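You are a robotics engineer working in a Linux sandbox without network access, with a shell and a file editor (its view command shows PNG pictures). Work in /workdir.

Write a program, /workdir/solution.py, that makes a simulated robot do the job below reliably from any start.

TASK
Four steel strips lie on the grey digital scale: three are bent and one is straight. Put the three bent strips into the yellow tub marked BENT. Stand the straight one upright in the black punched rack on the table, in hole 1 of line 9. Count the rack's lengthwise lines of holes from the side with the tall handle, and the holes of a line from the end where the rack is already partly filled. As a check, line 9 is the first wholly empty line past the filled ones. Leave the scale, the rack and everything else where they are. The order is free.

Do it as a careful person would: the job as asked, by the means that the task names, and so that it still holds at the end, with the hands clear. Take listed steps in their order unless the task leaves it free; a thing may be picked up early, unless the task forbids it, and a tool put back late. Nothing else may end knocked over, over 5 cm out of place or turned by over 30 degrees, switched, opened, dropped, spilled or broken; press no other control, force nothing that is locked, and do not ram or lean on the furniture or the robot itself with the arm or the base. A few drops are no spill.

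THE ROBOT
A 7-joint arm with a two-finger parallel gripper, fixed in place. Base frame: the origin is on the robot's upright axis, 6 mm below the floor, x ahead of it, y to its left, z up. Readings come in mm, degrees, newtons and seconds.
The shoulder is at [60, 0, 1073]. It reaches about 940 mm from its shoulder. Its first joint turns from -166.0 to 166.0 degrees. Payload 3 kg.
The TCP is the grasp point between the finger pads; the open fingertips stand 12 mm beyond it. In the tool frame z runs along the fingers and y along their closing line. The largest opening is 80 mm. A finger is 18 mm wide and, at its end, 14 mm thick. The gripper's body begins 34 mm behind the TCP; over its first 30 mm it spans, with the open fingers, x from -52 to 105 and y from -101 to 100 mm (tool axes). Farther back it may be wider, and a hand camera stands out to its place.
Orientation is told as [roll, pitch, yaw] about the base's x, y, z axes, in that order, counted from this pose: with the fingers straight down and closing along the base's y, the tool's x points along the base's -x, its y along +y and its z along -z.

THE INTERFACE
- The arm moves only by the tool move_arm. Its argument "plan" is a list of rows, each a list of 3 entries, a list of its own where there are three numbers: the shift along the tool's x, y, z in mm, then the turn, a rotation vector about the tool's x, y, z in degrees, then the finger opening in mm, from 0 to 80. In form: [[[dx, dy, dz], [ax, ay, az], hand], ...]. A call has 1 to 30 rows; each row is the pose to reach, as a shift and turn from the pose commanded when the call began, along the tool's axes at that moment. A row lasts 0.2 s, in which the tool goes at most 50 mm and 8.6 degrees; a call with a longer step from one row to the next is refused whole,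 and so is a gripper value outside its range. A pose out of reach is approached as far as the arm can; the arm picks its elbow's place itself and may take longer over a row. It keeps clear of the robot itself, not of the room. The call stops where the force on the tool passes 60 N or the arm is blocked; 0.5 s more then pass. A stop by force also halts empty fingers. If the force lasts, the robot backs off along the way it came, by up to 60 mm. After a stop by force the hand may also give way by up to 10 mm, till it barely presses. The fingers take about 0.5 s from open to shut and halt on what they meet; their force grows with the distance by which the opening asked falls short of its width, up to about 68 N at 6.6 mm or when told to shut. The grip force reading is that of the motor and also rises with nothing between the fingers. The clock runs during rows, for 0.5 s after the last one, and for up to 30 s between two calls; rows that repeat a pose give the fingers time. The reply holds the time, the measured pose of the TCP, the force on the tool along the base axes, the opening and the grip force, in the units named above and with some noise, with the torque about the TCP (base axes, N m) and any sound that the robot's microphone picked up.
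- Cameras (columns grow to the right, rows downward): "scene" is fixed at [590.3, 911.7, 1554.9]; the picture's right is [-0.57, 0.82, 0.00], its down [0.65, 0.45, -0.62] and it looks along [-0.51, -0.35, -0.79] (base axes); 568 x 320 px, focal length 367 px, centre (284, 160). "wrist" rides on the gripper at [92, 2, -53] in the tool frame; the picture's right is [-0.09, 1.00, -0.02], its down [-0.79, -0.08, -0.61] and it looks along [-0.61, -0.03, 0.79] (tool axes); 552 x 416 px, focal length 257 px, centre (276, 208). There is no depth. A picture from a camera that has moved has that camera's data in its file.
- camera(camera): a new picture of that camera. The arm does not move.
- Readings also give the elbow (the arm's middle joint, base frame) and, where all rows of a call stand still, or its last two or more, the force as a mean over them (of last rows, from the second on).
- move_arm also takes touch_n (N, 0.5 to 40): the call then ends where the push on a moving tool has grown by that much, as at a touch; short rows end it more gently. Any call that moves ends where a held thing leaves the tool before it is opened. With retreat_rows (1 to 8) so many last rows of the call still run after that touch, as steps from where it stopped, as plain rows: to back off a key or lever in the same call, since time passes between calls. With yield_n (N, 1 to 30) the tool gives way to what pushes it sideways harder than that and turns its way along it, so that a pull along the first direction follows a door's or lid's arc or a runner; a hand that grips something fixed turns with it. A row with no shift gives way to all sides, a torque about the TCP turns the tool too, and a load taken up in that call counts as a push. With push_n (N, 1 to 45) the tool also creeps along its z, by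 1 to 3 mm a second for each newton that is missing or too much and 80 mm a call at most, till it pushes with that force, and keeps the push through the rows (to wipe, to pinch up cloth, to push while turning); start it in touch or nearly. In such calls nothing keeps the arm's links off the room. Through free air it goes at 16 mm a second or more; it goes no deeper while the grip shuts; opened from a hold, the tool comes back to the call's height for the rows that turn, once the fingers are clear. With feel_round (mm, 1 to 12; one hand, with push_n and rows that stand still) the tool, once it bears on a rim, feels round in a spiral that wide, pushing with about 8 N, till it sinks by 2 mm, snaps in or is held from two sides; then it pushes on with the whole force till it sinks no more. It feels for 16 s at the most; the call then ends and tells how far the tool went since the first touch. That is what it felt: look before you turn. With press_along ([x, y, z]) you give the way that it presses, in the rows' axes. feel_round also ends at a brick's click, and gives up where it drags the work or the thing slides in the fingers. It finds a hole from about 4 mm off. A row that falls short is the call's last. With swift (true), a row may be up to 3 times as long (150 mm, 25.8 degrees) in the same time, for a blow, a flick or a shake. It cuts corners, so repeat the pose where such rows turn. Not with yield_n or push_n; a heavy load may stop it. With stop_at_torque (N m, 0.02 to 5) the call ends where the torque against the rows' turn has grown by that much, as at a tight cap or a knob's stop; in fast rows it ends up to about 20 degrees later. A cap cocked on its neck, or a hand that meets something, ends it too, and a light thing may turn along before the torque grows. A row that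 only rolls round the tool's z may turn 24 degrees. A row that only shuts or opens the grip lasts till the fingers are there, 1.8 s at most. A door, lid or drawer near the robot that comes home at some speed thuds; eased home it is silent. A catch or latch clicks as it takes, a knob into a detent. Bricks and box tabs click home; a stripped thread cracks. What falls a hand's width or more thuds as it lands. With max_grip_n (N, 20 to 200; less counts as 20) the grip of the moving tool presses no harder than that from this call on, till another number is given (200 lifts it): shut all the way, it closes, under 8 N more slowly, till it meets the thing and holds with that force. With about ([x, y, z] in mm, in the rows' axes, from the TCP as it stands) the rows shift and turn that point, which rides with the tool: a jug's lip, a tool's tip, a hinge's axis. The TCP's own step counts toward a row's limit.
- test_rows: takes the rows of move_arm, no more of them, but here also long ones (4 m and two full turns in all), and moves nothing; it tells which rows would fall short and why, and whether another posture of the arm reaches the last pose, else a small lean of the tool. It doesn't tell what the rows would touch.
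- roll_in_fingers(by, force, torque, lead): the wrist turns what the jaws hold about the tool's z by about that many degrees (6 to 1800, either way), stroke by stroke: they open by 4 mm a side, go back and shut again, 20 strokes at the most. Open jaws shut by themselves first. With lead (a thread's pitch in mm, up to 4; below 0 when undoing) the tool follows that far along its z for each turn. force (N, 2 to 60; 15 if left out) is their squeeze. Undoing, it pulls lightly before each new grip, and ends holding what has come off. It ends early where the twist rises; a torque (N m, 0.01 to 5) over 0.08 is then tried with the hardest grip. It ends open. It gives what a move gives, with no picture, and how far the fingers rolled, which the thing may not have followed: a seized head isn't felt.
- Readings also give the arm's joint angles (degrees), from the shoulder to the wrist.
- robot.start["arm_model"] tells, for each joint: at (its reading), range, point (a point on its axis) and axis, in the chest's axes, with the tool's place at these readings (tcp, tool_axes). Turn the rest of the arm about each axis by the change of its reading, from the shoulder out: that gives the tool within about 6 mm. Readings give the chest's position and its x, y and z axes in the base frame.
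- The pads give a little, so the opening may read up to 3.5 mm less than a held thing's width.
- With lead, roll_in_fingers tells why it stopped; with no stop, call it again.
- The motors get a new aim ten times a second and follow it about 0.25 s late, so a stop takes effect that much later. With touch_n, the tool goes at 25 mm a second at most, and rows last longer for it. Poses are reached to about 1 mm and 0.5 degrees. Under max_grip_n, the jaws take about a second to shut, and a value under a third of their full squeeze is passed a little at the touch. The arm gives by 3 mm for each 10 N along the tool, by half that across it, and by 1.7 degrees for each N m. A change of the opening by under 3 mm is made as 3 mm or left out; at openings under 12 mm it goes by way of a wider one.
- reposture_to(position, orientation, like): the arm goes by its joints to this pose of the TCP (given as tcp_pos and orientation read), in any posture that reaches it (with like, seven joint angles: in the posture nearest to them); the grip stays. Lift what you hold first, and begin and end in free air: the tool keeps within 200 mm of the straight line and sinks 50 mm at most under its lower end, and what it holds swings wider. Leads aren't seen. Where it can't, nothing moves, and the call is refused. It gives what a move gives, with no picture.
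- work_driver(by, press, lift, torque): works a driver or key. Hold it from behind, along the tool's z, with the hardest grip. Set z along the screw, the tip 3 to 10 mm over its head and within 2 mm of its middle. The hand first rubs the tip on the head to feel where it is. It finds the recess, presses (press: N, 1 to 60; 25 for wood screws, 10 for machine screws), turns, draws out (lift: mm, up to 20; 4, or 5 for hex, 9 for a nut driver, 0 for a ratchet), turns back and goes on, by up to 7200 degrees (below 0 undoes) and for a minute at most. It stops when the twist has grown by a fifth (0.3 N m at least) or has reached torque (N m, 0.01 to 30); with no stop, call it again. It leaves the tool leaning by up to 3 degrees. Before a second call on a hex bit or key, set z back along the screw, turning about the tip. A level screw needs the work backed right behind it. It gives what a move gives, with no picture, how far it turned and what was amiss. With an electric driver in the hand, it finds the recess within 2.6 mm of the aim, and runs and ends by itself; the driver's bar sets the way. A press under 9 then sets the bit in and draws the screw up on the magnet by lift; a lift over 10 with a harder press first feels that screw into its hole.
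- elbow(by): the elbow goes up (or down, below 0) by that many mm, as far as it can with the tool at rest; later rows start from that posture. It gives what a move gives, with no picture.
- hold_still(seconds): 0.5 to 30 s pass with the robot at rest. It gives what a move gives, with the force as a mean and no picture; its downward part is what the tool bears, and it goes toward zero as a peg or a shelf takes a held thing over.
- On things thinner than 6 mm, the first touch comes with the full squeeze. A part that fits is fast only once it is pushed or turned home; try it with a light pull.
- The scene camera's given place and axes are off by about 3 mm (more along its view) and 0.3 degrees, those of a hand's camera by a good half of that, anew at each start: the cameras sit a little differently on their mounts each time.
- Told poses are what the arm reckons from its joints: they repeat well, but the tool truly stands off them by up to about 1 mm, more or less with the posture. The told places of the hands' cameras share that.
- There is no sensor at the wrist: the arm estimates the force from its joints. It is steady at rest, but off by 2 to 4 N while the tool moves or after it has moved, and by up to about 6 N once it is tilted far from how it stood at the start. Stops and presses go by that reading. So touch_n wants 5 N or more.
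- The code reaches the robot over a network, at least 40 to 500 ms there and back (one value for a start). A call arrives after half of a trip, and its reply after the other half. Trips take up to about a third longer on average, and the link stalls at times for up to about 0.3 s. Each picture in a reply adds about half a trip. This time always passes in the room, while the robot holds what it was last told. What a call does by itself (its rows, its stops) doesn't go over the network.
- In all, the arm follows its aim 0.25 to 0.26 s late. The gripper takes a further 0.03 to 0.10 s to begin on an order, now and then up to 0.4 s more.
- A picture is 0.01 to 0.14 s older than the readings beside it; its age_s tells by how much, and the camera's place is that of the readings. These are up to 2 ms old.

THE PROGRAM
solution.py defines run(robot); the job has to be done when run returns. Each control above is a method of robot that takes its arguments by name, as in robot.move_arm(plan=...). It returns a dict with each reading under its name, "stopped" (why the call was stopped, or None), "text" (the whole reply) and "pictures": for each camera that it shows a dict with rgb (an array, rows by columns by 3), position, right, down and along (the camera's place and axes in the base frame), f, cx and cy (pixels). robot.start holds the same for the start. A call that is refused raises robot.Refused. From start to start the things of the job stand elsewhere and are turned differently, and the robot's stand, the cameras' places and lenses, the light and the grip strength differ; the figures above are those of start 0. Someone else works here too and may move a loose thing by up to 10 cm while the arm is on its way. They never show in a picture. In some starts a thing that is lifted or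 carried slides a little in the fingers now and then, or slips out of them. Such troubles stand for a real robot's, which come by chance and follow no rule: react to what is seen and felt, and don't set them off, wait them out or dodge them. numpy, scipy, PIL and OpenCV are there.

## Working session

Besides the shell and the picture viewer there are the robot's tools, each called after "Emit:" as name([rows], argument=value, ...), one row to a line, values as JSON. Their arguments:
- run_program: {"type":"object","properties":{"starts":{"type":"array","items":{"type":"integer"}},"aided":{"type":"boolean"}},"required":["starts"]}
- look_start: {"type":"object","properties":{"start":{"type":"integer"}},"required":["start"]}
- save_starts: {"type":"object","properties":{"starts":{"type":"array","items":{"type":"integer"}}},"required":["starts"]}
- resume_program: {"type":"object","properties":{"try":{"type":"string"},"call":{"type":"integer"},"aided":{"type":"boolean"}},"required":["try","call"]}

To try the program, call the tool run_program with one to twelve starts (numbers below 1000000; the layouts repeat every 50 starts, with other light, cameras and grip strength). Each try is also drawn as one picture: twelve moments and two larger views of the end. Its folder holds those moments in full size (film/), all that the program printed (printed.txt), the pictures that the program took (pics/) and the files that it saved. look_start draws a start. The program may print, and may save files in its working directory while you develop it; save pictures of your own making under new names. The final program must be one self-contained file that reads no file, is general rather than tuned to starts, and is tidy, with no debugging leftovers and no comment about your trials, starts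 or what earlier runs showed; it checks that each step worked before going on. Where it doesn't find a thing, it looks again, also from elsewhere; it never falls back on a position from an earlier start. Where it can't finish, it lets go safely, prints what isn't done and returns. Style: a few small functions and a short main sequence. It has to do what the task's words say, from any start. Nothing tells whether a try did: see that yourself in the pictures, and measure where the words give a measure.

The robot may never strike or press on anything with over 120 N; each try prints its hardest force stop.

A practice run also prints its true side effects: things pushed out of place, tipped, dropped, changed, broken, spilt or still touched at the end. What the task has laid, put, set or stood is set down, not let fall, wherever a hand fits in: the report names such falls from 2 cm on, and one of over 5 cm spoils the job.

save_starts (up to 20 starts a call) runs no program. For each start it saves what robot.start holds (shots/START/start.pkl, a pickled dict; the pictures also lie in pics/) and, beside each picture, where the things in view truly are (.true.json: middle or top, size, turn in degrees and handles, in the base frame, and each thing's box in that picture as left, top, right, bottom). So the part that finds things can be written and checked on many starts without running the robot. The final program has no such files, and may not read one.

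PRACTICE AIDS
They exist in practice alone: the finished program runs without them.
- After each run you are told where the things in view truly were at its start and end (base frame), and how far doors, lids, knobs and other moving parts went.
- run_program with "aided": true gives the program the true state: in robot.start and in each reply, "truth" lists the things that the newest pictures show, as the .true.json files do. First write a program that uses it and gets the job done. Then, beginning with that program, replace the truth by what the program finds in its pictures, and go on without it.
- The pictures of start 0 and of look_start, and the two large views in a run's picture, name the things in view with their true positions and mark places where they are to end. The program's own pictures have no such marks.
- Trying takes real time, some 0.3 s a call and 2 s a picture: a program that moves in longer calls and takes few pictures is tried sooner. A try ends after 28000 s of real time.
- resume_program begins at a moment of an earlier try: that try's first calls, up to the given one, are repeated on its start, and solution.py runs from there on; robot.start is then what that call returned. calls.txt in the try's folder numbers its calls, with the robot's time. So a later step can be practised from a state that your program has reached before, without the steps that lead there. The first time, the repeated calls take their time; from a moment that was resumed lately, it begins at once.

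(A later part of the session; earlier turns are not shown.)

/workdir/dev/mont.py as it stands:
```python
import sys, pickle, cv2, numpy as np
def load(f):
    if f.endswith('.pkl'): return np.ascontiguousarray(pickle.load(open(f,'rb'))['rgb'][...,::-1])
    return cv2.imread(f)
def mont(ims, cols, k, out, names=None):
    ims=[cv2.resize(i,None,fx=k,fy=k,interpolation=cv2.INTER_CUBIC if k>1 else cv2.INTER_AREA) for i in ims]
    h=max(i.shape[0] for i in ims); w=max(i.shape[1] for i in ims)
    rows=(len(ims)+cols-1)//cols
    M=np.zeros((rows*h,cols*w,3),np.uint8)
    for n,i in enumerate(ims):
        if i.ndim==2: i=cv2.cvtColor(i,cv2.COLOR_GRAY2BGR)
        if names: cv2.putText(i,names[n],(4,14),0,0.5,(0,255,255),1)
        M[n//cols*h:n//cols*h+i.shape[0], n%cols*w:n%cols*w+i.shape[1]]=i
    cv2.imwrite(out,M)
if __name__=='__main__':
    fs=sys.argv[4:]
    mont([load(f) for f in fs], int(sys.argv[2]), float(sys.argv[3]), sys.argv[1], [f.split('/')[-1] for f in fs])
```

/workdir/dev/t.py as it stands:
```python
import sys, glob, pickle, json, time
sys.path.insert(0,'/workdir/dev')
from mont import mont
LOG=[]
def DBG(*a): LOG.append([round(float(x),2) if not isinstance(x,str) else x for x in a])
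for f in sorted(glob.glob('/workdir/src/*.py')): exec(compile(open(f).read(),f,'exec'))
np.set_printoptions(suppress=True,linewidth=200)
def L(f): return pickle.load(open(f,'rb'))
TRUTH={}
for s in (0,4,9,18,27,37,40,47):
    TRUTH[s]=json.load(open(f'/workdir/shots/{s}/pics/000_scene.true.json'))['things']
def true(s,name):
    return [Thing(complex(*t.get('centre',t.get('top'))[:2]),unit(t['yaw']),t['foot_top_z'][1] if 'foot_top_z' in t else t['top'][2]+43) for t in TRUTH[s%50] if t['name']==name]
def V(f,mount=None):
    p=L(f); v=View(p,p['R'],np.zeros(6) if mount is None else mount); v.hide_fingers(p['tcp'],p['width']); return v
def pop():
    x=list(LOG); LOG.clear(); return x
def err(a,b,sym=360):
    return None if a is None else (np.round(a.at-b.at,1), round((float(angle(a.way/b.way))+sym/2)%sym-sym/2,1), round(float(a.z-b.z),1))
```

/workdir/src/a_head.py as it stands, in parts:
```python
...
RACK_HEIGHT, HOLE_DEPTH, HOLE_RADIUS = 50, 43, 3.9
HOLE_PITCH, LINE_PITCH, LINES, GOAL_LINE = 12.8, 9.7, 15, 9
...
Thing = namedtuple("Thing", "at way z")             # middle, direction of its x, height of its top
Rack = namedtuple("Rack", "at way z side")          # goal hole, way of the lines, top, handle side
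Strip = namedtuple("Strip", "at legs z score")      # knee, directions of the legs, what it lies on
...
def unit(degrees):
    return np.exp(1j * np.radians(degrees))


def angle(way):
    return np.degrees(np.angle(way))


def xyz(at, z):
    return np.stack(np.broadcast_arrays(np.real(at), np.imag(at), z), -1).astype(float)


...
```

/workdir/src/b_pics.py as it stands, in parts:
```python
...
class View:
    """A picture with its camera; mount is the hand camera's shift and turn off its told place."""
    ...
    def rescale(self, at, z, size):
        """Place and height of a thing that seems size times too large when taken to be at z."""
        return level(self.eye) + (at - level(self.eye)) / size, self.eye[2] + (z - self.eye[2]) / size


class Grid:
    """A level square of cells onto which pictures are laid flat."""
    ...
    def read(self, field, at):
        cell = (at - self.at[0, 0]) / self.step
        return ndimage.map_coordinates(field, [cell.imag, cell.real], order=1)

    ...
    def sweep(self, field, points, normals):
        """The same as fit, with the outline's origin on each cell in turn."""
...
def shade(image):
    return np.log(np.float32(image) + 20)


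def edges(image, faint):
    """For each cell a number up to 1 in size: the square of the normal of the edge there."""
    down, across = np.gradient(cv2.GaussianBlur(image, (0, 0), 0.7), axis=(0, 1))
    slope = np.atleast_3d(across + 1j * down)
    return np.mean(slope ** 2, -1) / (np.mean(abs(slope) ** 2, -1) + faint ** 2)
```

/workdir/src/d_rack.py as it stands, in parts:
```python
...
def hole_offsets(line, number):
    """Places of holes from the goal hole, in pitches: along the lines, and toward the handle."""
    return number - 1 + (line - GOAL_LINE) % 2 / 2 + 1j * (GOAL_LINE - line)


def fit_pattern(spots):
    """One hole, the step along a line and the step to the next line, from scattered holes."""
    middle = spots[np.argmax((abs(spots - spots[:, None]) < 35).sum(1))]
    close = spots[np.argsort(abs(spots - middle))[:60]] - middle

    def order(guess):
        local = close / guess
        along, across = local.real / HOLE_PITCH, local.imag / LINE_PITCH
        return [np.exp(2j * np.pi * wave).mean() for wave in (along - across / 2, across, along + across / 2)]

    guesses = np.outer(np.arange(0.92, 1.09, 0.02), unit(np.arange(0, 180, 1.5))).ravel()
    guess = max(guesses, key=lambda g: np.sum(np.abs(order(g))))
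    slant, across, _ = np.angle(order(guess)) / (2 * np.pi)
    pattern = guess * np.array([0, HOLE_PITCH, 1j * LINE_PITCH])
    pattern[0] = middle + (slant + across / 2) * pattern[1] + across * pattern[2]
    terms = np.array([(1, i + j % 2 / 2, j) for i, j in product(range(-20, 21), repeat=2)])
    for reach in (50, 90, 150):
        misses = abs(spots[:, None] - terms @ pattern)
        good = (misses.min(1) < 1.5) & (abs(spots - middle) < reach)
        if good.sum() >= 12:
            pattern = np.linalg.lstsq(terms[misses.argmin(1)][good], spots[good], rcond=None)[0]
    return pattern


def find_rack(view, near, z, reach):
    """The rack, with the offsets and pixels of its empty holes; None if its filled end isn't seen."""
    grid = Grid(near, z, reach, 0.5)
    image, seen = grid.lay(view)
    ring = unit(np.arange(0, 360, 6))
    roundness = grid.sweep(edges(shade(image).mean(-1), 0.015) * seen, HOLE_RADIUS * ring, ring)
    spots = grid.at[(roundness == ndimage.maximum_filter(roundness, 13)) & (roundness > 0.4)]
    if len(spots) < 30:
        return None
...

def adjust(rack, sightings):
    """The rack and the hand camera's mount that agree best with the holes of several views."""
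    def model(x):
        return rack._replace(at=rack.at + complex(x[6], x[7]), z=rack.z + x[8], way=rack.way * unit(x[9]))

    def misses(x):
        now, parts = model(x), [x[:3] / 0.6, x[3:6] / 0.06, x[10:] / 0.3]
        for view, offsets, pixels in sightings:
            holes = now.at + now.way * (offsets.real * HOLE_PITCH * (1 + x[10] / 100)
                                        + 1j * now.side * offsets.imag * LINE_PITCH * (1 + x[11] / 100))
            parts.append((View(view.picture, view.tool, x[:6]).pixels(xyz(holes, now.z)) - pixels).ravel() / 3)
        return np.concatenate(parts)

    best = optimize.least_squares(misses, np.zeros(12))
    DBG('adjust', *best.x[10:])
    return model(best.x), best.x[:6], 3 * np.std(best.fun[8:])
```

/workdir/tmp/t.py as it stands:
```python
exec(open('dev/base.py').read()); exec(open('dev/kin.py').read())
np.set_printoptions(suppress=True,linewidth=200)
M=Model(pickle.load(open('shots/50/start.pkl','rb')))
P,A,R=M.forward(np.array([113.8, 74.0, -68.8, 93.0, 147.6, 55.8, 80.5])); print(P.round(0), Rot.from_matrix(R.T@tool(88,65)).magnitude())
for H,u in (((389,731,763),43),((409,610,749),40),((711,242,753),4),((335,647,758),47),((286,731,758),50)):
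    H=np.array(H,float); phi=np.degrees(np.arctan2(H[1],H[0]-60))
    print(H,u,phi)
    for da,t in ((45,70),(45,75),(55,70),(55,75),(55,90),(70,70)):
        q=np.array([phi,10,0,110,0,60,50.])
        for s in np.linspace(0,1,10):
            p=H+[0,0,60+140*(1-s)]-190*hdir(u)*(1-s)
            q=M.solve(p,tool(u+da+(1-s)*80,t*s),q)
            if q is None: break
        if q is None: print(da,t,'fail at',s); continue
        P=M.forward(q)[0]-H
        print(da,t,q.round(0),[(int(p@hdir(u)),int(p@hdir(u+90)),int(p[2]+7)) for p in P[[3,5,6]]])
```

View /workdir/tmp/a.png

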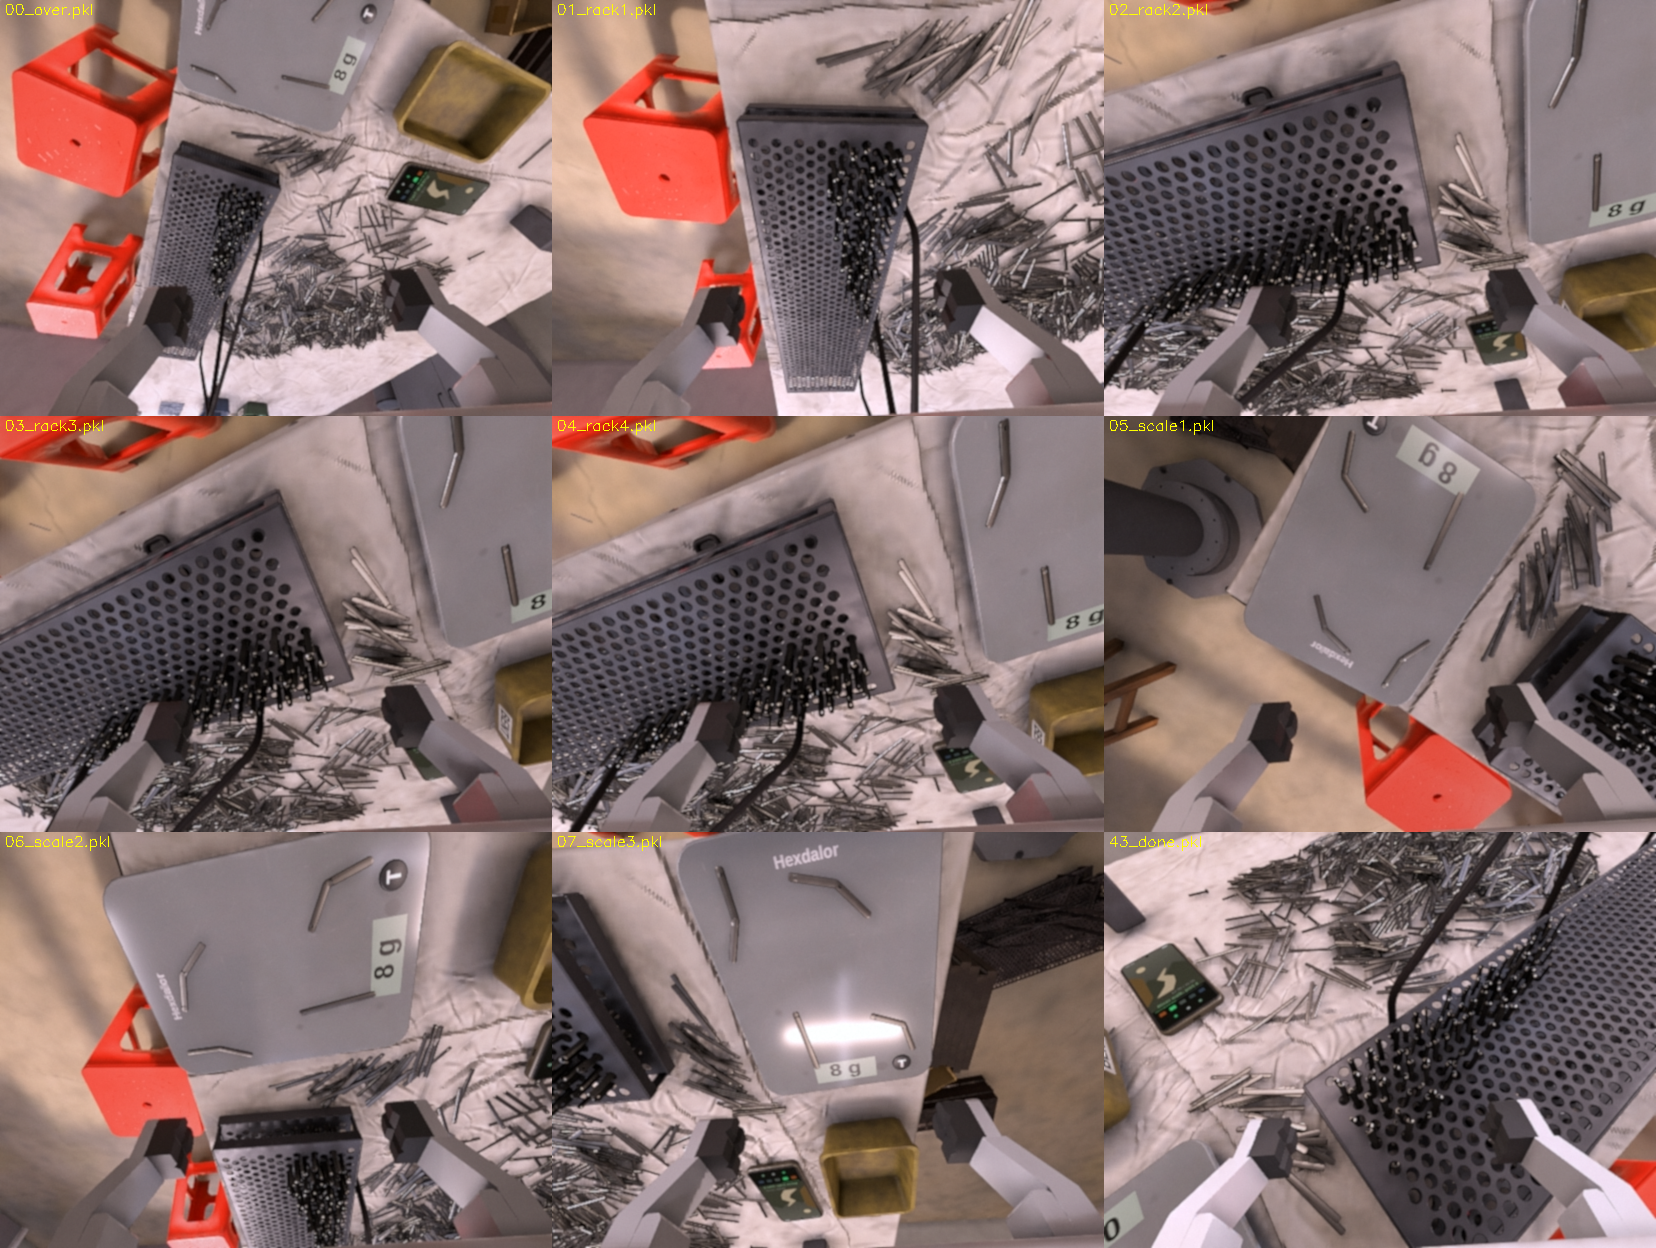

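View /workdir/start0/pics/000_scene.png

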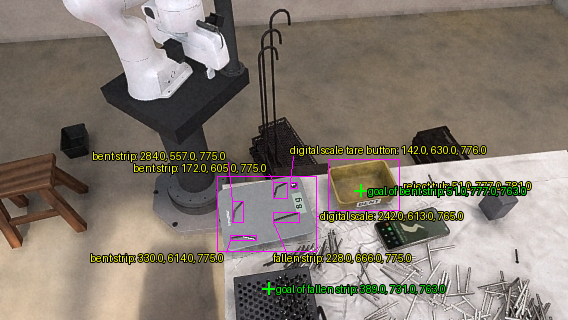

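```bash
cd /workdir && python3 - <<'EOF'
s=open('src/d_rack.py').read()
old=s[s.index('def find_rack'):s.index('def adjust')]
new='''def find_holes(view, near, z, reach):
    """A grid, how much each cell looks like a hole's middle (0 where unseen), and the clear holes."""
    grid = Grid(near, z, reach, 0.5)
    image, seen = grid.lay(view)
    ring = unit(np.arange(0, 360, 6))
    roundness = grid.sweep(edges(shade(image).mean(-1), 0.015) * seen, HOLE_RADIUS * ring, ring)
    spots = grid.at[(roundness == ndimage.maximum_filter(roundness, 13)) & (roundness > 0.4)]
    return grid, (np.clip(roundness, 0, 0.5) - 0.2) * cv2.erode(seen, np.ones((13, 13))), spots


def match_holes(view, rack, spots, slack):
    """Offsets and pixels of those spots that lie on holes of the rack's empty lines."""
    offsets = hole_offsets(*np.mgrid[GOAL_LINE:LINES + 1, 1:11].reshape(2, -1))
    misses = abs(hole_places(rack, offsets)[:, None] - spots)
    found, nearest = np.nonzero(misses < slack)
    return offsets[found], view.pixels(xyz(spots[nearest], rack.z))


def find_rack(view, near, z, reach):
    """The rack and its empty holes in the picture; None unless its filled end and its sides show."""
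    grid, holed, spots = find_holes(view, near, z, reach)
    if len(spots) < 30:
        return None
    origin, along, across = fit_pattern(spots)

    line, number = np.mgrid[-1:LINES + 3, -1:8].reshape(2, -1)
    punched = (line >= 1) & (line <= LINES) & (number >= 1)
    weights = np.where(punched, (line >= GOAL_LINE) | (line == 1), -1)
    offsets = hole_offsets(line, number)
    goals = hole_places(Rack(origin, along, across, z), hole_offsets(*np.mgrid[-12:30, -24:25].reshape(2, -1)))
    racks = [Rack(goals[:, None], end * along, side * across, z) for end, side in product((1, -1), repeat=2)]
    votes = np.array([grid.read(holed, hole_places(rack, offsets)) * weights for rack in racks])
    turn, k = np.unravel_index(votes.sum(-1).argmax(), votes.shape[:2])
    rack, vote = racks[turn]._replace(at=goals[k]), votes[turn, k]

    empty = (line >= GOAL_LINE) & (line <= LINES)
    borders = (empty & (number == 0), empty & (number == 1),
               (line == LINES) & (number >= 1), (line == LINES + 1) & (number >= 1))
    offsets, pixels = match_holes(view, rack, spots, 1)
    DBG('rack', len(spots), len(offsets), *np.sort(votes.sum(-1).ravel())[::-1][:2], *[vote[b].mean() for b in borders])
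    if len(offsets) < 25 or min(vote[border].mean() for border in borders) < 0.06:
        return None
    size = np.sqrt(abs(along * across) / (HOLE_PITCH * LINE_PITCH))
    at, z = view.rescale(rack.at, z, size)
    return Rack(at, rack.along / size, rack.across / size, z), (view, offsets, pixels)


'''
s=s.replace(old,new)
s=s.replace('''def fit_pattern''','''def hole_places(rack, offsets):
    return rack.at + rack.along * offsets.real + rack.across * offsets.imag


def fit_pattern''')
old=s[s.index('def adjust'):]
new='''def adjust(rack, sightings):
    """The rack and the hand camera's mount that agree best with the holes of several views."""
    way, side = unit(angle(rack.along)), np.sign((rack.across / rack.along).imag)

    def model(x):
        return Rack(rack.at + complex(x[6], x[7]), way * unit(x[8]) * HOLE_PITCH * (1 + x[10] / 100),
                    way * unit(x[8] + 90 * side) * LINE_PITCH * (1 + x[11] / 100), rack.z + x[9])

    def misses(x):
        now, parts = model(x), [x[:3] / 0.6, x[3:6] / 0.06, x[10:] / 0.3]
        for view, offsets, pixels in sightings:
            holes = xyz(hole_places(now, offsets), now.z)
            parts.append((View(view.picture, view.tool, x[:6]).pixels(holes) - pixels).ravel() / 3)
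        return np.concatenate(parts)

    best = optimize.least_squares(misses, np.zeros(12))
    DBG('adjust', *best.x[10:])
    return model(best.x), best.x[:6], 3 * np.std(best.fun[8:])


'''
s=s.replace(old,new)
open('src/d_rack.py','w').write(s)
s=open('src/a_head.py').read()
s=s.replace('''Rack = namedtuple("Rack", "at way z side")          # goal hole, way of the lines, top, handle side''','''Rack = namedtuple("Rack", "at along across z")      # goal hole, steps to next hole and line before, top''')
open('src/a_head.py','w').write(s)
EOF
cat > tmp/t2.py <<'EOF'
exec(open('dev/t.py').read())
MOUNT={}
def rerr(r,H): return np.round(r.at-H.at,1), round(float(angle(r.along/H.way)),2), round(float(r.z-H.z),1), round(angle(r.across/r.along))
for d,s,ns in (('006',50,'00 01 05 06 08 09 10 12 14'),('007',0,'00 01 02 03 04 43 44 45'),('007',40,'00 01 02 03 04 40 41 42'),('007',59,'00 01 02 03 04 40 41 42')):
  H=true(s,'next free hole in row nine')[0]; S=[]
  for n in ns.split():
    v=V(glob.glob(f'runs/{d}_start{s}/{n}_*')[0]); t=time.time()
    r=find_rack(v,true(s,'digital scale')[0].at,H.z+4,340) if n=='00' else find_rack(v,H.at,H.z+4,150)
    print(s,n,*(rerr(r[0],H) if r else [None]),pop(),round(time.time()-t,1))
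    if r and n!='00': S.append(r[1]); R=r[0]
  for SS in (S,[S[0],S[1],S[-1]],[S[0],S[-1]]):
    r,m,e=adjust(R,SS); print('   ',*rerr(r,H),m.round(2),round(e,2),pop())
    MOUNT.setdefault(s,m)
pickle.dump(MOUNT,open('tmp/mount.pkl','wb'))
EOF
python3 tmp/t2.py
```

```text
50 00 (-3.1+0.2j) 0.53 5.2 90 [['rack', 444.0, 59.0, 26.71, 23.69, 0.13, 0.29, 0.29, 0.2]] 0.6
50 01 (1.1+1j) 0.35 4.3 90 [['rack', 95.0, 45.0, 24.45, 22.63, 0.15, 0.27, 0.19, 0.19]] 0.1
50 05 (1.8-0.5j) 0.2 2.9 91 [['rack', 57.0, 33.0, 16.55, 15.53, 0.17, 0.28, 0.2, 0.2]] 0.1
50 06 (1.9-0.5j) 0.28 3.0 90 [['rack', 54.0, 34.0, 16.32, 15.17, 0.17, 0.28, 0.17, 0.2]] 0.1
50 08 (1.2-0.9j) 0.33 3.9 90 [['rack', 60.0, 33.0, 16.19, 15.42, 0.18, 0.28, 0.19, 0.2]] 0.1
50 09 (0.6-1.7j) 0.66 3.9 90 [['rack', 76.0, 42.0, 21.15, 20.49, 0.13, 0.3, 0.28, 0.2]] 0.1
50 10 (-1.5-3.3j) 0.48 3.0 90 [['rack', 203.0, 68.0, 21.46, 16.98, 0.15, 0.3, 0.29, 0.11]] 0.1
50 12 None [['rack', 188.0, 49.0, 18.52, 17.4, 0.15, 0.26, 0.08, 0.05]] 0.1
50 14 None [['rack', 115.0, 39.0, 16.81, 16.26, 0.15, 0.3, 0.18, 0.0]] 0.1
    (-2.2-1j) 0.42 5.0 90 [ 0.17 -1.43  1.14  0.06  0.03  0.04] 0.49 [['adjust', -0.31, -0.12]]
    (-2.5-1.2j) 0.4 5.6 90 [ 0.26 -1.34  0.99  0.06  0.03  0.05] 0.53 [['adjust', -0.24, -0.1]]
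    (-2.6-1.3j) 0.41 5.8 90 [ 0.28 -1.3   0.94  0.06  0.03  0.05] 0.54 [['adjust', -0.21, -0.09]]
0 00 None [['rack', 397.0, 9.0, 8.03, 7.96, 0.05, -0.06, 0.23, 0.13]] 0.4
0 01 (-0.5-0.5j) 0.51 1.6 90 [['rack', 238.0, 65.0, 27.27, 23.98, 0.15, 0.3, 0.26, 0.2]] 0.1
0 02 (0.2-0.2j) 0.46 0.9 90 [['rack', 232.0, 70.0, 25.31, 23.06, 0.14, 0.3, 0.3, 0.19]] 0.1
0 03 (0.1+0.2j) 0.48 1.6 90 [['rack', 225.0, 70.0, 24.37, 22.28, 0.14, 0.3, 0.3, 0.18]] 0.1
0 04 (0.7+0.4j) 0.42 3.5 90 [['rack', 217.0, 70.0, 25.7, 23.3, 0.13, 0.3, 0.3, 0.19]] 0.1
0 43 None [['rack', 185.0, 36.0, 15.68, 15.52, 0.1, 0.26, 0.02, 0.0]] 0.1
0 44 (-2+1.2j) 0.6 1.4 90 [['rack', 157.0, 62.0, 19.73, 17.41, 0.16, 0.29, 0.3, 0.2]] 0.1
0 45 (-1.4+1.1j) 0.56 1.2 90 [['rack', 152.0, 61.0, 19.85, 18.24, 0.17, 0.3, 0.3, 0.2]] 0.1
    (-0.5+0.2j) 0.49 -0.4 90 [-0.25  0.66  1.73 -0.04  0.03 -0.01] 0.77 [['adjust', 0.14, 0.01]]
    (-0.5+0.2j) 0.51 -0.9 90 [-0.21  0.53  1.1  -0.02  0.03 -0.02] 0.42 [['adjust', 0.14, 0.03]]
    (-1.3+0.1j) 0.56 1.1 90 [ 0.13  0.76  0.33 -0.03  0.01 -0.02] 0.32 [['adjust', -0.01, -0.01]]
40 00 (-0.3-0.1j) 0.35 -1.9 90 [['rack', 483.0, 69.0, 27.5, 23.22, 0.15, 0.29, 0.29, 0.19]] 0.5
40 01 (0.3-0.3j) 0.25 -1.6 90 [['rack', 214.0, 68.0, 27.59, 24.4, 0.15, 0.3, 0.3, 0.2]] 0.1
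40 02 (-0.6+1.2j) -0.01 -1.7 90 [['rack', 218.0, 70.0, 24.48, 22.13, 0.15, 0.3, 0.3, 0.2]] 0.1
40 03 (-0.2-1.4j) 0.32 -1.6 90 [['rack', 161.0, 56.0, 27.58, 25.05, 0.13, 0.3, 0.3, 0.2]] 0.1
40 04 (0.7-0.1j) 0.29 -2.0 90 [['rack', 72.0, 47.0, 18.61, 17.17, 0.15, 0.3, 0.29, 0.2]] 0.1
40 40 None [['rack', 168.0, 54.0, 15.09, 15.06, 0.16, 0.28, 0.17, -0.15]] 0.1
40 41 (2.7+2.1j) 0.39 -2.1 90 [['rack', 75.0, 46.0, 18.93, 17.92, 0.12, 0.3, 0.26, 0.14]] 0.1
40 42 (2.6+1.7j) 0.4 -1.5 90 [['rack', 218.0, 67.0, 26.33, 24.02, 0.16, 0.3, 0.24, 0.2]] 0.1
    (-0.2+0.4j) 0.39 -0.4 90 [ 0.48  1.09 -0.82  0.03  0.02 -0.11] 1.24 [['adjust', -0.28, -0.07]]
    (0.1-0.3j) 0.24 0.3 90 [0.18 0.   0.   0.01 0.   0.  ] 0.88 [['adjust', -0.35, -0.18]]
    (-0.4-0.6j) 0.27 1.4 90 [-0.    0.    0.    0.   -0.01  0.  ] 0.98 [['adjust', -0.28, -0.16]]
59 00 (-0.9+1.2j) 0.06 1.7 90 [['rack', 412.0, 66.0, 27.72, 23.73, 0.14, 0.3, 0.3, 0.19]] 0.5
59 01 (-0.3+1.6j) 0.12 1.2 90 [['rack', 215.0, 66.0, 27.06, 23.68, 0.14, 0.3, 0.3, 0.2]] 0.1
59 02 (-0.8+0.1j) -0.01 1.0 90 [['rack', 208.0, 70.0, 25.13, 22.33, 0.16, 0.3, 0.3, 0.19]] 0.1
59 03 (-0.2+1.4j) 0.11 1.0 90 [['rack', 180.0, 70.0, 23.89, 21.05, 0.15, 0.3, 0.3, 0.2]] 0.1
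59 04 (-0.6+1.5j) 0.08 1.2 90 [['rack', 176.0, 70.0, 24.39, 21.52, 0.16, 0.3, 0.3, 0.2]] 0.1
59 40 None [['rack', 160.0, 49.0, 14.74, 14.13, 0.15, 0.22, 0.26, -0.13]] 0.1
59 41 (-1.8+0.4j) 0.35 -0.3 90 [['rack', 102.0, 54.0, 18.11, 17.97, 0.15, 0.3, 0.3, 0.2]] 0.1
59 42 None [['rack', 108.0, 54.0, 18.4, 18.18, 0.14, 0.3, 0.21, -0.09]] 0.1
    (0.1+0.6j) 0.12 -0.8 90 [ 0.42 -0.75  1.42  0.02  0.06 -0.  ] 0.44 [['adjust', 0.13, -0.01]]
    (-0+0.7j) 0.06 -0.9 90 [ 0.42 -0.68  1.26  0.01  0.05  0.01] 0.48 [['adjust', 0.14, -0.01]]
    (-0.8+0.5j) 0.14 0.9 90 [ 0.84 -0.29  0.27  0.    0.03  0.01] 0.44 [['adjust', -0.04, -0.07]]
```

```bash
cd /workdir && cat > tmp/t3.py <<'EOF'
exec(open('dev/t.py').read())
ims=[];names=[]
for s in (0,40,59):
    for n in ('29','31','33','34','35','37'):
        f=glob.glob(f'runs/007_start{s}/{n}_*')[0]; p=L(f); v=V(f)
        c=v.pixels(p['tcp']).astype(int)
        im=cv2.resize(v.rgb[max(0,c[1]-70):c[1]+80,c[0]-50:c[0]+50,::-1],None,fx=3,fy=3,interpolation=cv2.INTER_CUBIC)
        ims.append(im); names.append(f'{s} {n}')
        t=[q for q in p['truth'] if q['name']=='fallen strip']
        print(s,n,(p['R'].T@(p['position']-p['tcp'])).round(1), p.get('age_s'), t and ((p['R'].T@(np.array(t[0]['centre'])-p['tcp'])).round(1),t[0]['centre'],t[0]['tilt'],t[0]['yaw']))
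mont(ims,6,1,'tmp/a.png',names)
EOF
python3 tmp/t3.py
```

```text
0 29 [ 91.6   1.7 -53.2] 0.101 (array([-20.8,   0.3,  21.5]), [228.0, 667.0, 776.0], 0, -35.0)
0 31 [ 91.9   1.7 -53.3] 0.096 (array([-20. ,  -0.3,  21.3]), [228.0, 667.0, 855.0], 0, -35.0)
0 33 [ 91.5   1.7 -53.1] 0.11 (array([-20.1,   0.6,  22. ]), [241.0, 627.0, 868.0], 90, -168.0)
0 34 [ 91.3   1.7 -53.2] 0.103 (array([-20.7,  -0.1,  22.1]), [389.0, 731.0, 866.0], 90, 152.0)
0 35 [ 91.5   1.7 -53.2] 0.093 (array([-19.7,   0.6,  22.1]), [389.0, 730.0, 843.0], 90, 129.0)
0 37 [ 91.5   1.6 -53.1] 0.11 (array([-20.2,   0.6,  22.3]), [390.0, 732.0, 832.0], 90, -84.0)
40 29 [ 83.7   1.9 -51.3] 0.031 (array([-21.3,  -0.7,  17.3]), [295.0, 503.0, 770.0], 0, 144.0)
40 31 [ 83.4   1.7 -51.3] 0.04 (array([-21.3,  -0.5,  17. ]), [295.0, 503.0, 855.0], 1, 143.0)
40 33 [ 83.7   2.  -51.3] 0.028 (array([-21.7,   0.9,  18.4]), [184.0, 523.0, 861.0], 83, -114.0)
40 34 [ 83.8   2.  -51.6] 0.042 (array([-20.8,   0. ,  18. ]), [184.0, 524.0, 862.0], 83, -114.0)
40 35 [ 83.6   1.7 -51.1] 0.054 (array([-21.7,   0.4,  18.1]), [190.0, 528.0, 860.0], 83, -113.0)
40 37 [ 83.6   1.8 -51.2] 0.043 (array([-21.8,   0.8,  17.8]), [319.0, 634.0, 832.0], 89, -97.0)
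59 29 [ 89.2  -5.6 -52.1] 0.106 (array([-21.1,  -0.1,  21.1]), [193.0, 620.0, 771.0], 0, -32.0)
59 31 [ 89.2  -5.5 -51.8] 0.096 (array([-20.1,   0.1,  21.2]), [193.0, 620.0, 850.0], 1, -32.0)
59 33 [ 89.8  -5.5 -51.8] 0.1 (array([-19.4,   0.3,  24.2]), [156.0, 609.0, 860.0], 85, 74.0)
59 34 [ 89.1  -6.3 -52.1] 0.091 (array([-19.3,  -0. ,  23.7]), [174.0, 627.0, 861.0], 87, 73.0)
59 35 [ 89.2  -5.5 -52.3] 0.089 (array([-19.4,   0.9,  23.3]), [287.0, 734.0, 839.0], 92, -82.0)
59 37 [ 89.3  -5.4 -51.9] 0.11 (array([-20. ,   0.8,  23.6]), [287.0, 733.0, 833.0], 92, -83.0)
```

View /workdir/tmp/a.png

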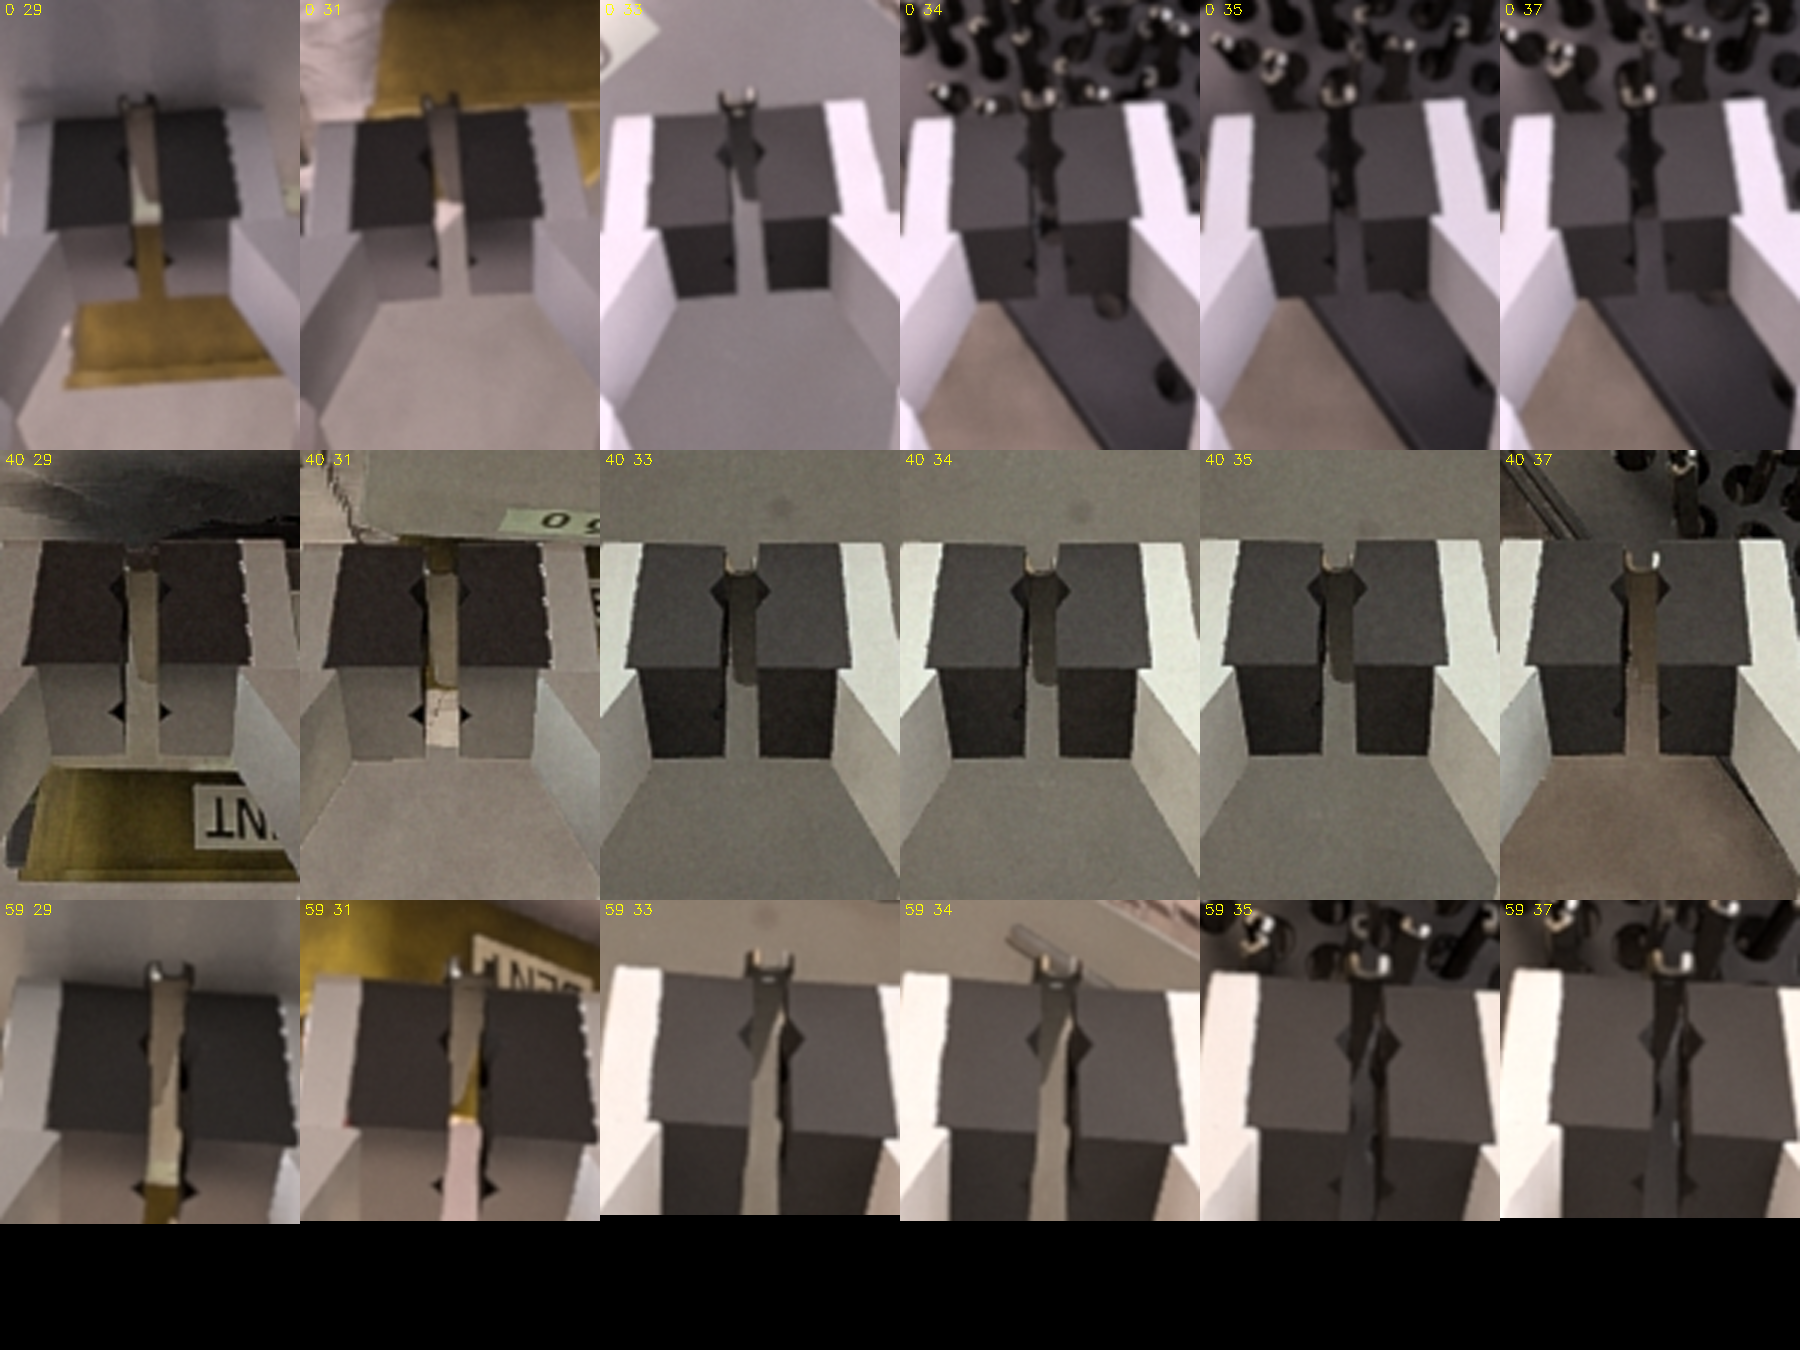

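```bash
cd /workdir && cat > tmp/t4.py <<'EOF'
exec(open('dev/t.py').read())
def rerr(r,H): return np.round(r.at-H.at,1), round(float(angle(r.along/H.way)),2), round(float(r.z-H.z),1)
def adj(rack,S,sp=0.25,sr=0.03,k1=False,pm=1.5,pr=0.15,ps=0.3):
    way, side = unit(angle(rack.along)), np.sign((rack.across / rack.along).imag)
    def model(x):
        return Rack(rack.at + complex(x[6], x[7]), way * unit(x[8]) * HOLE_PITCH * (1 + x[10] / 100),
                    way * unit(x[8] + 90 * side) * LINE_PITCH * (1 + x[11] / 100), rack.z + x[9])
    def misses(x,sep=False):
        now, parts = model(x), [x[:3]/pm, x[3:6]/pr, x[10:12]/ps, x[12:14]/(3 if k1 else 1e-4)]
        px=[]
        for k,(view, offsets, pixels) in enumerate(S):
            d=x[14+6*k:20+6*k]; parts+= [d[:3]/sp,d[3:]/sr]
            holes = xyz(hole_places(now, offsets), now.z)
            q=View(view.picture, view.tool, x[:6]+d).pixels(holes)
            c=np.array([view.picture['cx'],view.picture['cy']])-.5; n=(q-c)/view.picture['f']
            q=c+(q-c)*(1+x[12]/100*(n**2).sum(1,keepdims=True)+x[13]/100)
            px.append((q - pixels).ravel()/0.3)
        return px if sep else np.concatenate(parts+px)
    b=optimize.least_squares(misses,np.zeros(14+6*len(S)))
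    return model(b.x),b.x,[round(0.3*np.std(p),2) for p in misses(b.x,True)]
for d,s,ns in (('006',50,'00 01 05 09 10 12 14'),('007',0,'01 02 03 04 43 44 45'),('007',40,'00 01 02 03 04 40 41 42'),('007',59,'00 01 02 03 04 40 41 42')):
  H=true(s,'next free hole in row nine')[0]; S=[];R=None
  for n in ns.split():
    v=V(glob.glob(f'runs/{d}_start{s}/{n}_*')[0])
    if R is None: R=find_rack(v,H.at,H.z+4,150)[0]
    S.append((v,*match_holes(v,R._replace(at=H.at,z=H.z),find_holes(v,R.at,H.z,150)[2],4)))
  print(s,[len(x[1]) for x in S])
  for kw in ({},dict(k1=True),dict(ps=3)):
    r,x,e=adj(R,S,**kw); print('   ',kw,*rerr(r,H),x[:6].round(2),x[10:14].round(2),e)
    if not kw: print(x[14:].reshape(-1,6).round(2))
EOF
python3 tmp/t4.py
```

```text
50 [10, 0, 8, 41, 69, 47, 28]
    {} (-0.2-0.2j) 0.39 0.7 [-0.27 -1.67  3.67 -0.08 -0.1   0.03] [-0.17 -0.32 -0.   -0.  ] [np.float64(0.35), np.float64(nan), np.float64(0.29), np.float64(0.37), np.float64(0.34), np.float64(0.41), np.float64(0.3)]
[[ 0.08 -0.13 -0.11  0.01 -0.02  0.01]
 [-0.    0.   -0.    0.    0.    0.  ]
 [ 0.07  0.09 -0.01 -0.01  0.   -0.01]
 [-0.04 -0.16 -0.18 -0.01  0.02  0.01]
 [-0.2   0.11  0.21  0.    0.   -0.01]
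 [-0.01  0.02  0.06  0.   -0.01  0.01]
 [ 0.09  0.03  0.15 -0.    0.01 -0.01]]
    {'k1': True} (-0-0.1j) 0.39 1.3 [-0.47 -1.17  5.19 -0.04 -0.23  0.09] [-0.15 -0.22 -0.69 -0.64] [np.float64(0.29), np.float64(nan), np.float64(0.31), np.float64(0.35), np.float64(0.34), np.float64(0.4), np.float64(0.31)]
    {'ps': 3} (-0.3-0.3j) 0.37 1.2 [-0.26 -1.69  3.6  -0.1  -0.1   0.04] [-0.41 -0.56 -0.   -0.  ] [np.float64(0.34), np.float64(nan), np.float64(0.29), np.float64(0.37), np.float64(0.34), np.float64(0.41), np.float64(0.31)]
0 [68, 70, 70, 61, 38, 64, 63]
    {} (-0.8+0.3j) 0.52 -0.2 [-0.67  0.25  1.46 -0.17  0.08 -0.06] [ 0.09 -0.13  0.   -0.  ] [np.float64(0.31), np.float64(0.3), np.float64(0.29), np.float64(0.32), np.float64(1.15), np.float64(0.36), np.float64(0.41)]
[[ 0.01 -0.22 -0.07  0.01 -0.    0.01]
 [-0.22 -0.   -0.91  0.02 -0.03  0.01]
 [-0.04 -0.01  0.07  0.01  0.01  0.01]
 [ 0.09  0.56  1.07 -0.03  0.04 -0.06]
 [-0.43  0.09  0.14 -0.02 -0.01  0.01]
 [ 0.3  -0.27  0.23  0.    0.02  0.  ]
 [ 0.27 -0.14 -0.49 -0.   -0.01  0.02]]
    {'k1': True} (-0.7+0.3j) 0.54 -0.3 [-0.55  0.3   1.27 -0.15  0.1  -0.06] [ 0.1  -0.14  0.21  0.09] [np.float64(0.31), np.float64(0.3), np.float64(0.29), np.float64(0.32), np.float64(1.15), np.float64(0.36), np.float64(0.41)]
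    {'ps': 3} (-0.7+0.3j) 0.52 -0.1 [-0.77  0.25  1.49 -0.17  0.09 -0.06] [-0.02 -0.25  0.   -0.  ] [np.float64(0.31), np.float64(0.3), np.float64(0.29), np.float64(0.32), np.float64(1.15), np.float64(0.36), np.float64(0.41)]
40 [70, 70, 70, 58, 47, 30, 46, 70]
    {} (0.2+0.3j) 0.57 -0.1 [ 0.99  0.75 -0.73  0.16 -0.19 -0.24] [-0.11 -0.08 -0.    0.  ] [np.float64(0.18), np.float64(0.44), np.float64(0.3), np.float64(0.39), np.float64(0.36), np.float64(0.56), np.float64(0.51), np.float64(0.43)]
[[-0.18 -0.57 -0.02  0.05 -0.01  0.02]
 [-0.89  0.09 -0.13  0.02 -0.03 -0.05]
 [ 0.03 -0.82 -0.13  0.05  0.01 -0.04]
 [-0.46  1.04 -0.02 -0.06 -0.03 -0.  ]
 [-0.08 -0.4  -0.38  0.02 -0.03  0.02]
 [-0.02 -0.88 -0.12 -0.03 -0.    0.06]
 [ 0.47  1.51  0.26 -0.05  0.02 -0.04]
 [ 1.16  0.06  0.51  0.01  0.06  0.02]]
    {'k1': True} (0.2+0.3j) 0.6 0.2 [ 0.95  0.65 -0.92  0.16 -0.17 -0.27] [-0.19 -0.17 -0.48  0.16] [np.float64(0.18), np.float64(0.44), np.float64(0.3), np.float64(0.39), np.float64(0.36), np.float64(0.54), np.float64(0.51), np.float64(0.43)]
    {'ps': 3} (0.2+0.3j) 0.57 0.1 [ 0.89  0.74 -0.7   0.16 -0.18 -0.24] [-0.25 -0.22 -0.    0.  ] [np.float64(0.19), np.float64(0.44), np.float64(0.3), np.float64(0.39), np.float64(0.36), np.float64(0.56), np.float64(0.51), np.float64(0.43)]
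59 [70, 70, 70, 70, 70, 19, 56, 55]
    {} (0.1+0.4j) 0.25 -0.4 [ 0.69 -0.92  1.25  0.03  0.02 -0.11] [ 0.13  0.01 -0.   -0.  ] [np.float64(0.21), np.float64(0.48), np.float64(0.34), np.float64(0.32), np.float64(0.33), np.float64(0.65), np.float64(0.58), np.float64(0.63)]
[[ 0.14 -0.07  0.07  0.    0.01  0.01]
 [-0.14 -0.05  0.09  0.03  0.   -0.04]
 [-0.41 -0.08  0.14 -0.   -0.02 -0.05]
 [-0.01  0.27  0.14 -0.01 -0.01  0.02]
 [-0.05 -0.06  0.21  0.01 -0.    0.01]
 [ 0.12  0.03 -0.43 -0.01 -0.01 -0.  ]
 [ 0.5  -0.06 -0.04 -0.02  0.02  0.03]
 [-0.14 -0.01 -0.14  0.    0.    0.02]]
    {'k1': True} (0.1+0.4j) 0.24 -0.4 [ 0.6  -0.93  1.33  0.02  0.03 -0.1 ] [ 0.14  0.02 -0.08 -0.05] [np.float64(0.21), np.float64(0.48), np.float64(0.34), np.float64(0.32), np.float64(0.33), np.float64(0.65), np.float64(0.58), np.float64(0.63)]
    {'ps': 3} (0.1+0.4j) 0.25 -0.5 [ 0.77 -0.93  1.22  0.03  0.01 -0.1 ] [ 0.23  0.1  -0.   -0.  ] [np.float64(0.21), np.float64(0.48), np.float64(0.34), np.float64(0.32), np.float64(0.33), np.float64(0.65), np.float64(0.58), np.float64(0.63)]
numpy/_core/_methods.py:222: RuntimeWarning: Degrees of freedom <= 0 for slice
  ret = _var(a, axis=axis, dtype=dtype, out=out, ddof=ddof,
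numpy/_core/_methods.py:180: RuntimeWarning: invalid value encountered in divide
  arrmean = um.true_divide(arrmean, div, out=arrmean,
numpy/_core/_methods.py:214: RuntimeWarning: invalid value encountered in scalar divide
  ret = ret.dtype.type(ret / rcount)
```

```bash
cd /workdir && python3 - <<'EOF'
s=open('src/d_rack.py').read()
old=s[s.index('def adjust'):]
new='''def adjust(rack, sightings):
    """The rack and the hand camera's mount that agree best with the holes of several views."""
    way, side = unit(angle(rack.along)), np.sign((rack.across / rack.along).imag)
    spread = np.r_[0.4, 0.4, np.repeat([1.5, 0.15] + [0.4, 0.04] * len(sightings), 3)]

    def model(x):
        return Rack(rack.at + complex(x[0], x[1]), way * unit(x[3]) * HOLE_PITCH * (1 + x[4] / 100),
                    way * unit(x[3] + 90 * side) * LINE_PITCH * (1 + x[5] / 100), rack.z + x[2])

    def misses(x):
        now, parts = model(x), [x[4:] / spread]
        for (view, offsets, pixels), pose_error in zip(sightings, x[12:].reshape(-1, 6)):
            moved = View(view.picture, view.tool, x[6:12] + pose_error)
            parts.append((moved.pixels(xyz(hole_places(now, offsets), now.z)) - pixels).ravel() / 0.6)
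        return np.concatenate(parts)

    best = optimize.least_squares(misses, np.zeros(4 + len(spread))).x
    DBG('adjust', *best[4:6])
    return model(best), best[6:12]


'''
open('src/d_rack.py','w').write(s.replace(old,new))
EOF
cat > tmp/t2.py <<'EOF'
exec(open('dev/t.py').read())
MOUNT={}
def rerr(r,H): return np.round(r.at-H.at,1), round(float(angle(r.along/H.way)),2), round(float(r.z-H.z),1), round(angle(r.across/r.along))
for d,s,ns in (('006',50,'00 01 05 09 10'),('007',0,'01 02 03 04 44 45'),('007',40,'00 01 02 03 04 41 42'),('007',59,'00 01 02 03 04 41 42')):
  H=true(s,'next free hole in row nine')[0]; S=[]
  for n in ns.split():
    v=V(glob.glob(f'runs/{d}_start{s}/{n}_*')[0]); t=time.time()
    r=find_rack(v,H.at,H.z+4,150); pop()
    if r: S.append(r[1]); R=r[0]
  for SS in (S,[S[0],S[1],S[-1]],[S[0],S[-1]]):
    t=time.time(); r,m=adjust(R,SS); print(s,'   ',*rerr(r,H),m.round(2),pop(),round(time.time()-t,1))
    MOUNT.setdefault(s,m)
  for n in ('32','33','34','35','37'):
    for f in glob.glob(f'runs/{d}_start{s}/{n}_*'):
      r=find_rack(V(f,MOUNT[s]),H.at,H.z,150); print(s,n,*(rerr(r[0],H) if r else [None]),pop())
pickle.dump(MOUNT,open('tmp/mount.pkl','wb'))
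EOF
python3 tmp/t2.py; python3 dev/mont.py tmp/a.png 3 1 runs/007_start0/3[345]_*.pkl runs/007_start59/3[57]_*.pkl runs/007_start40/04_*.pkl
```

```text
50     (-0.8-0.2j) 0.51 1.4 90 [-1.1  -1.82  2.61  0.04  0.13 -0.01] [['adjust', -0.12, -0.18]] 0.1
50     (-0.9-0.3j) 0.49 1.6 90 [-0.57 -1.83  2.51  0.03  0.07 -0.  ] [['adjust', 0.04, -0.16]] 0.0
50     (-1.8-1.4j) 0.49 3.3 90 [ 0.74 -1.43  0.48  0.04  0.09  0.05] [['adjust', 0.18, -0.11]] 0.0
0     (-0.5+0.2j) 0.5 -0.8 90 [-0.57  0.37  1.89 -0.11  0.1  -0.02] [['adjust', 0.19, -0.08]] 0.1
0     (-0.6+0.1j) 0.54 -0.8 90 [-0.6   0.4   1.27 -0.06  0.1  -0.04] [['adjust', 0.23, 0.0]] 0.0
0     (-1.3-0.1j) 0.56 0.7 90 [ 0.14  0.83  0.36 -0.04  0.05 -0.04] [['adjust', 0.12, -0.0]] 0.0
0 32 None [['rack', 155.0, 57.0, 16.72, 14.77, 0.09, 0.17, 0.13, 0.06]]
0 33 None [['rack', 188.0, 41.0, 18.08, 17.65, 0.15, 0.26, 0.0, 0.0]]
0 34 None [['rack', 186.0, 68.0, 17.84, 16.64, 0.0, 0.13, 0.26, 0.2]]
0 35 None [['rack', 193.0, 67.0, 17.42, 17.11, -0.1, 0.3, 0.3, 0.2]]
0 37 None [['rack', 204.0, 67.0, 17.39, 17.25, -0.13, 0.3, 0.3, 0.2]]
40     (-0.3+0.4j) 0.49 -0.5 90 [ 1.02  1.57 -0.51  0.21 -0.14 -0.18] [['adjust', -0.07, -0.06]] 0.1
40     (1.9-0.8j) 0.28 -0.6 90 [ 0.56 -0.65  0.    0.23 -0.12  0.04] [['adjust', -0.08, -0.32]] 0.0
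40     (3.4-1j) 0.29 -0.7 90 [ 0.8  -1.74 -0.    0.25 -0.13  0.06] [['adjust', 0.08, -0.07]] 0.0
40 32 None [['rack', 52.0, 13.0, 7.65, 7.06, 0.06, 0.16, 0.0, 0.0]]
40 33 (-0.4+0.1j) 0.53 -2.1 90 [['rack', 248.0, 57.0, 25.5, 21.38, 0.19, 0.3, 0.28, 0.2]]
40 34 (-0.1+0j) 0.64 -2.2 90 [['rack', 252.0, 62.0, 25.85, 21.56, 0.2, 0.29, 0.22, 0.2]]
40 35 (-0.7+0j) 0.58 -1.6 90 [['rack', 255.0, 62.0, 27.19, 21.95, 0.18, 0.3, 0.25, 0.2]]
40 37 None [['rack', 189.0, 68.0, 17.52, 17.14, 0.0, 0.26, 0.22, 0.2]]
59     (0.2+0.4j) 0.2 -1.2 90 [ 0.5  -0.93  1.82  0.03  0.06 -0.06] [['adjust', 0.22, -0.05]] 0.1
59     (-0.7+0.3j) 0.18 0.0 90 [ 1.17 -0.5   0.44 -0.02  0.04 -0.06] [['adjust', 0.24, -0.13]] 0.0
59     (-0.8+0.4j) 0.14 -0.1 90 [ 1.07 -0.43  0.25 -0.06  0.05 -0.02] [['adjust', 0.22, -0.12]] 0.0
59 32 None []
59 33 (0.7+0.6j) 0.17 0.4 90 [['rack', 240.0, 63.0, 26.38, 21.74, 0.18, 0.3, 0.27, 0.2]]
59 34 (0.1+1.2j) 0.23 -0.2 90 [['rack', 242.0, 59.0, 26.6, 22.04, 0.19, 0.29, 0.17, 0.2]]
59 35 None [['rack', 165.0, 63.0, 13.86, 13.44, 0.0, 0.09, 0.16, 0.03]]
59 37 None [['rack', 153.0, 60.0, 14.39, 13.2, 0.0, 0.22, 0.17, 0.03]]
```

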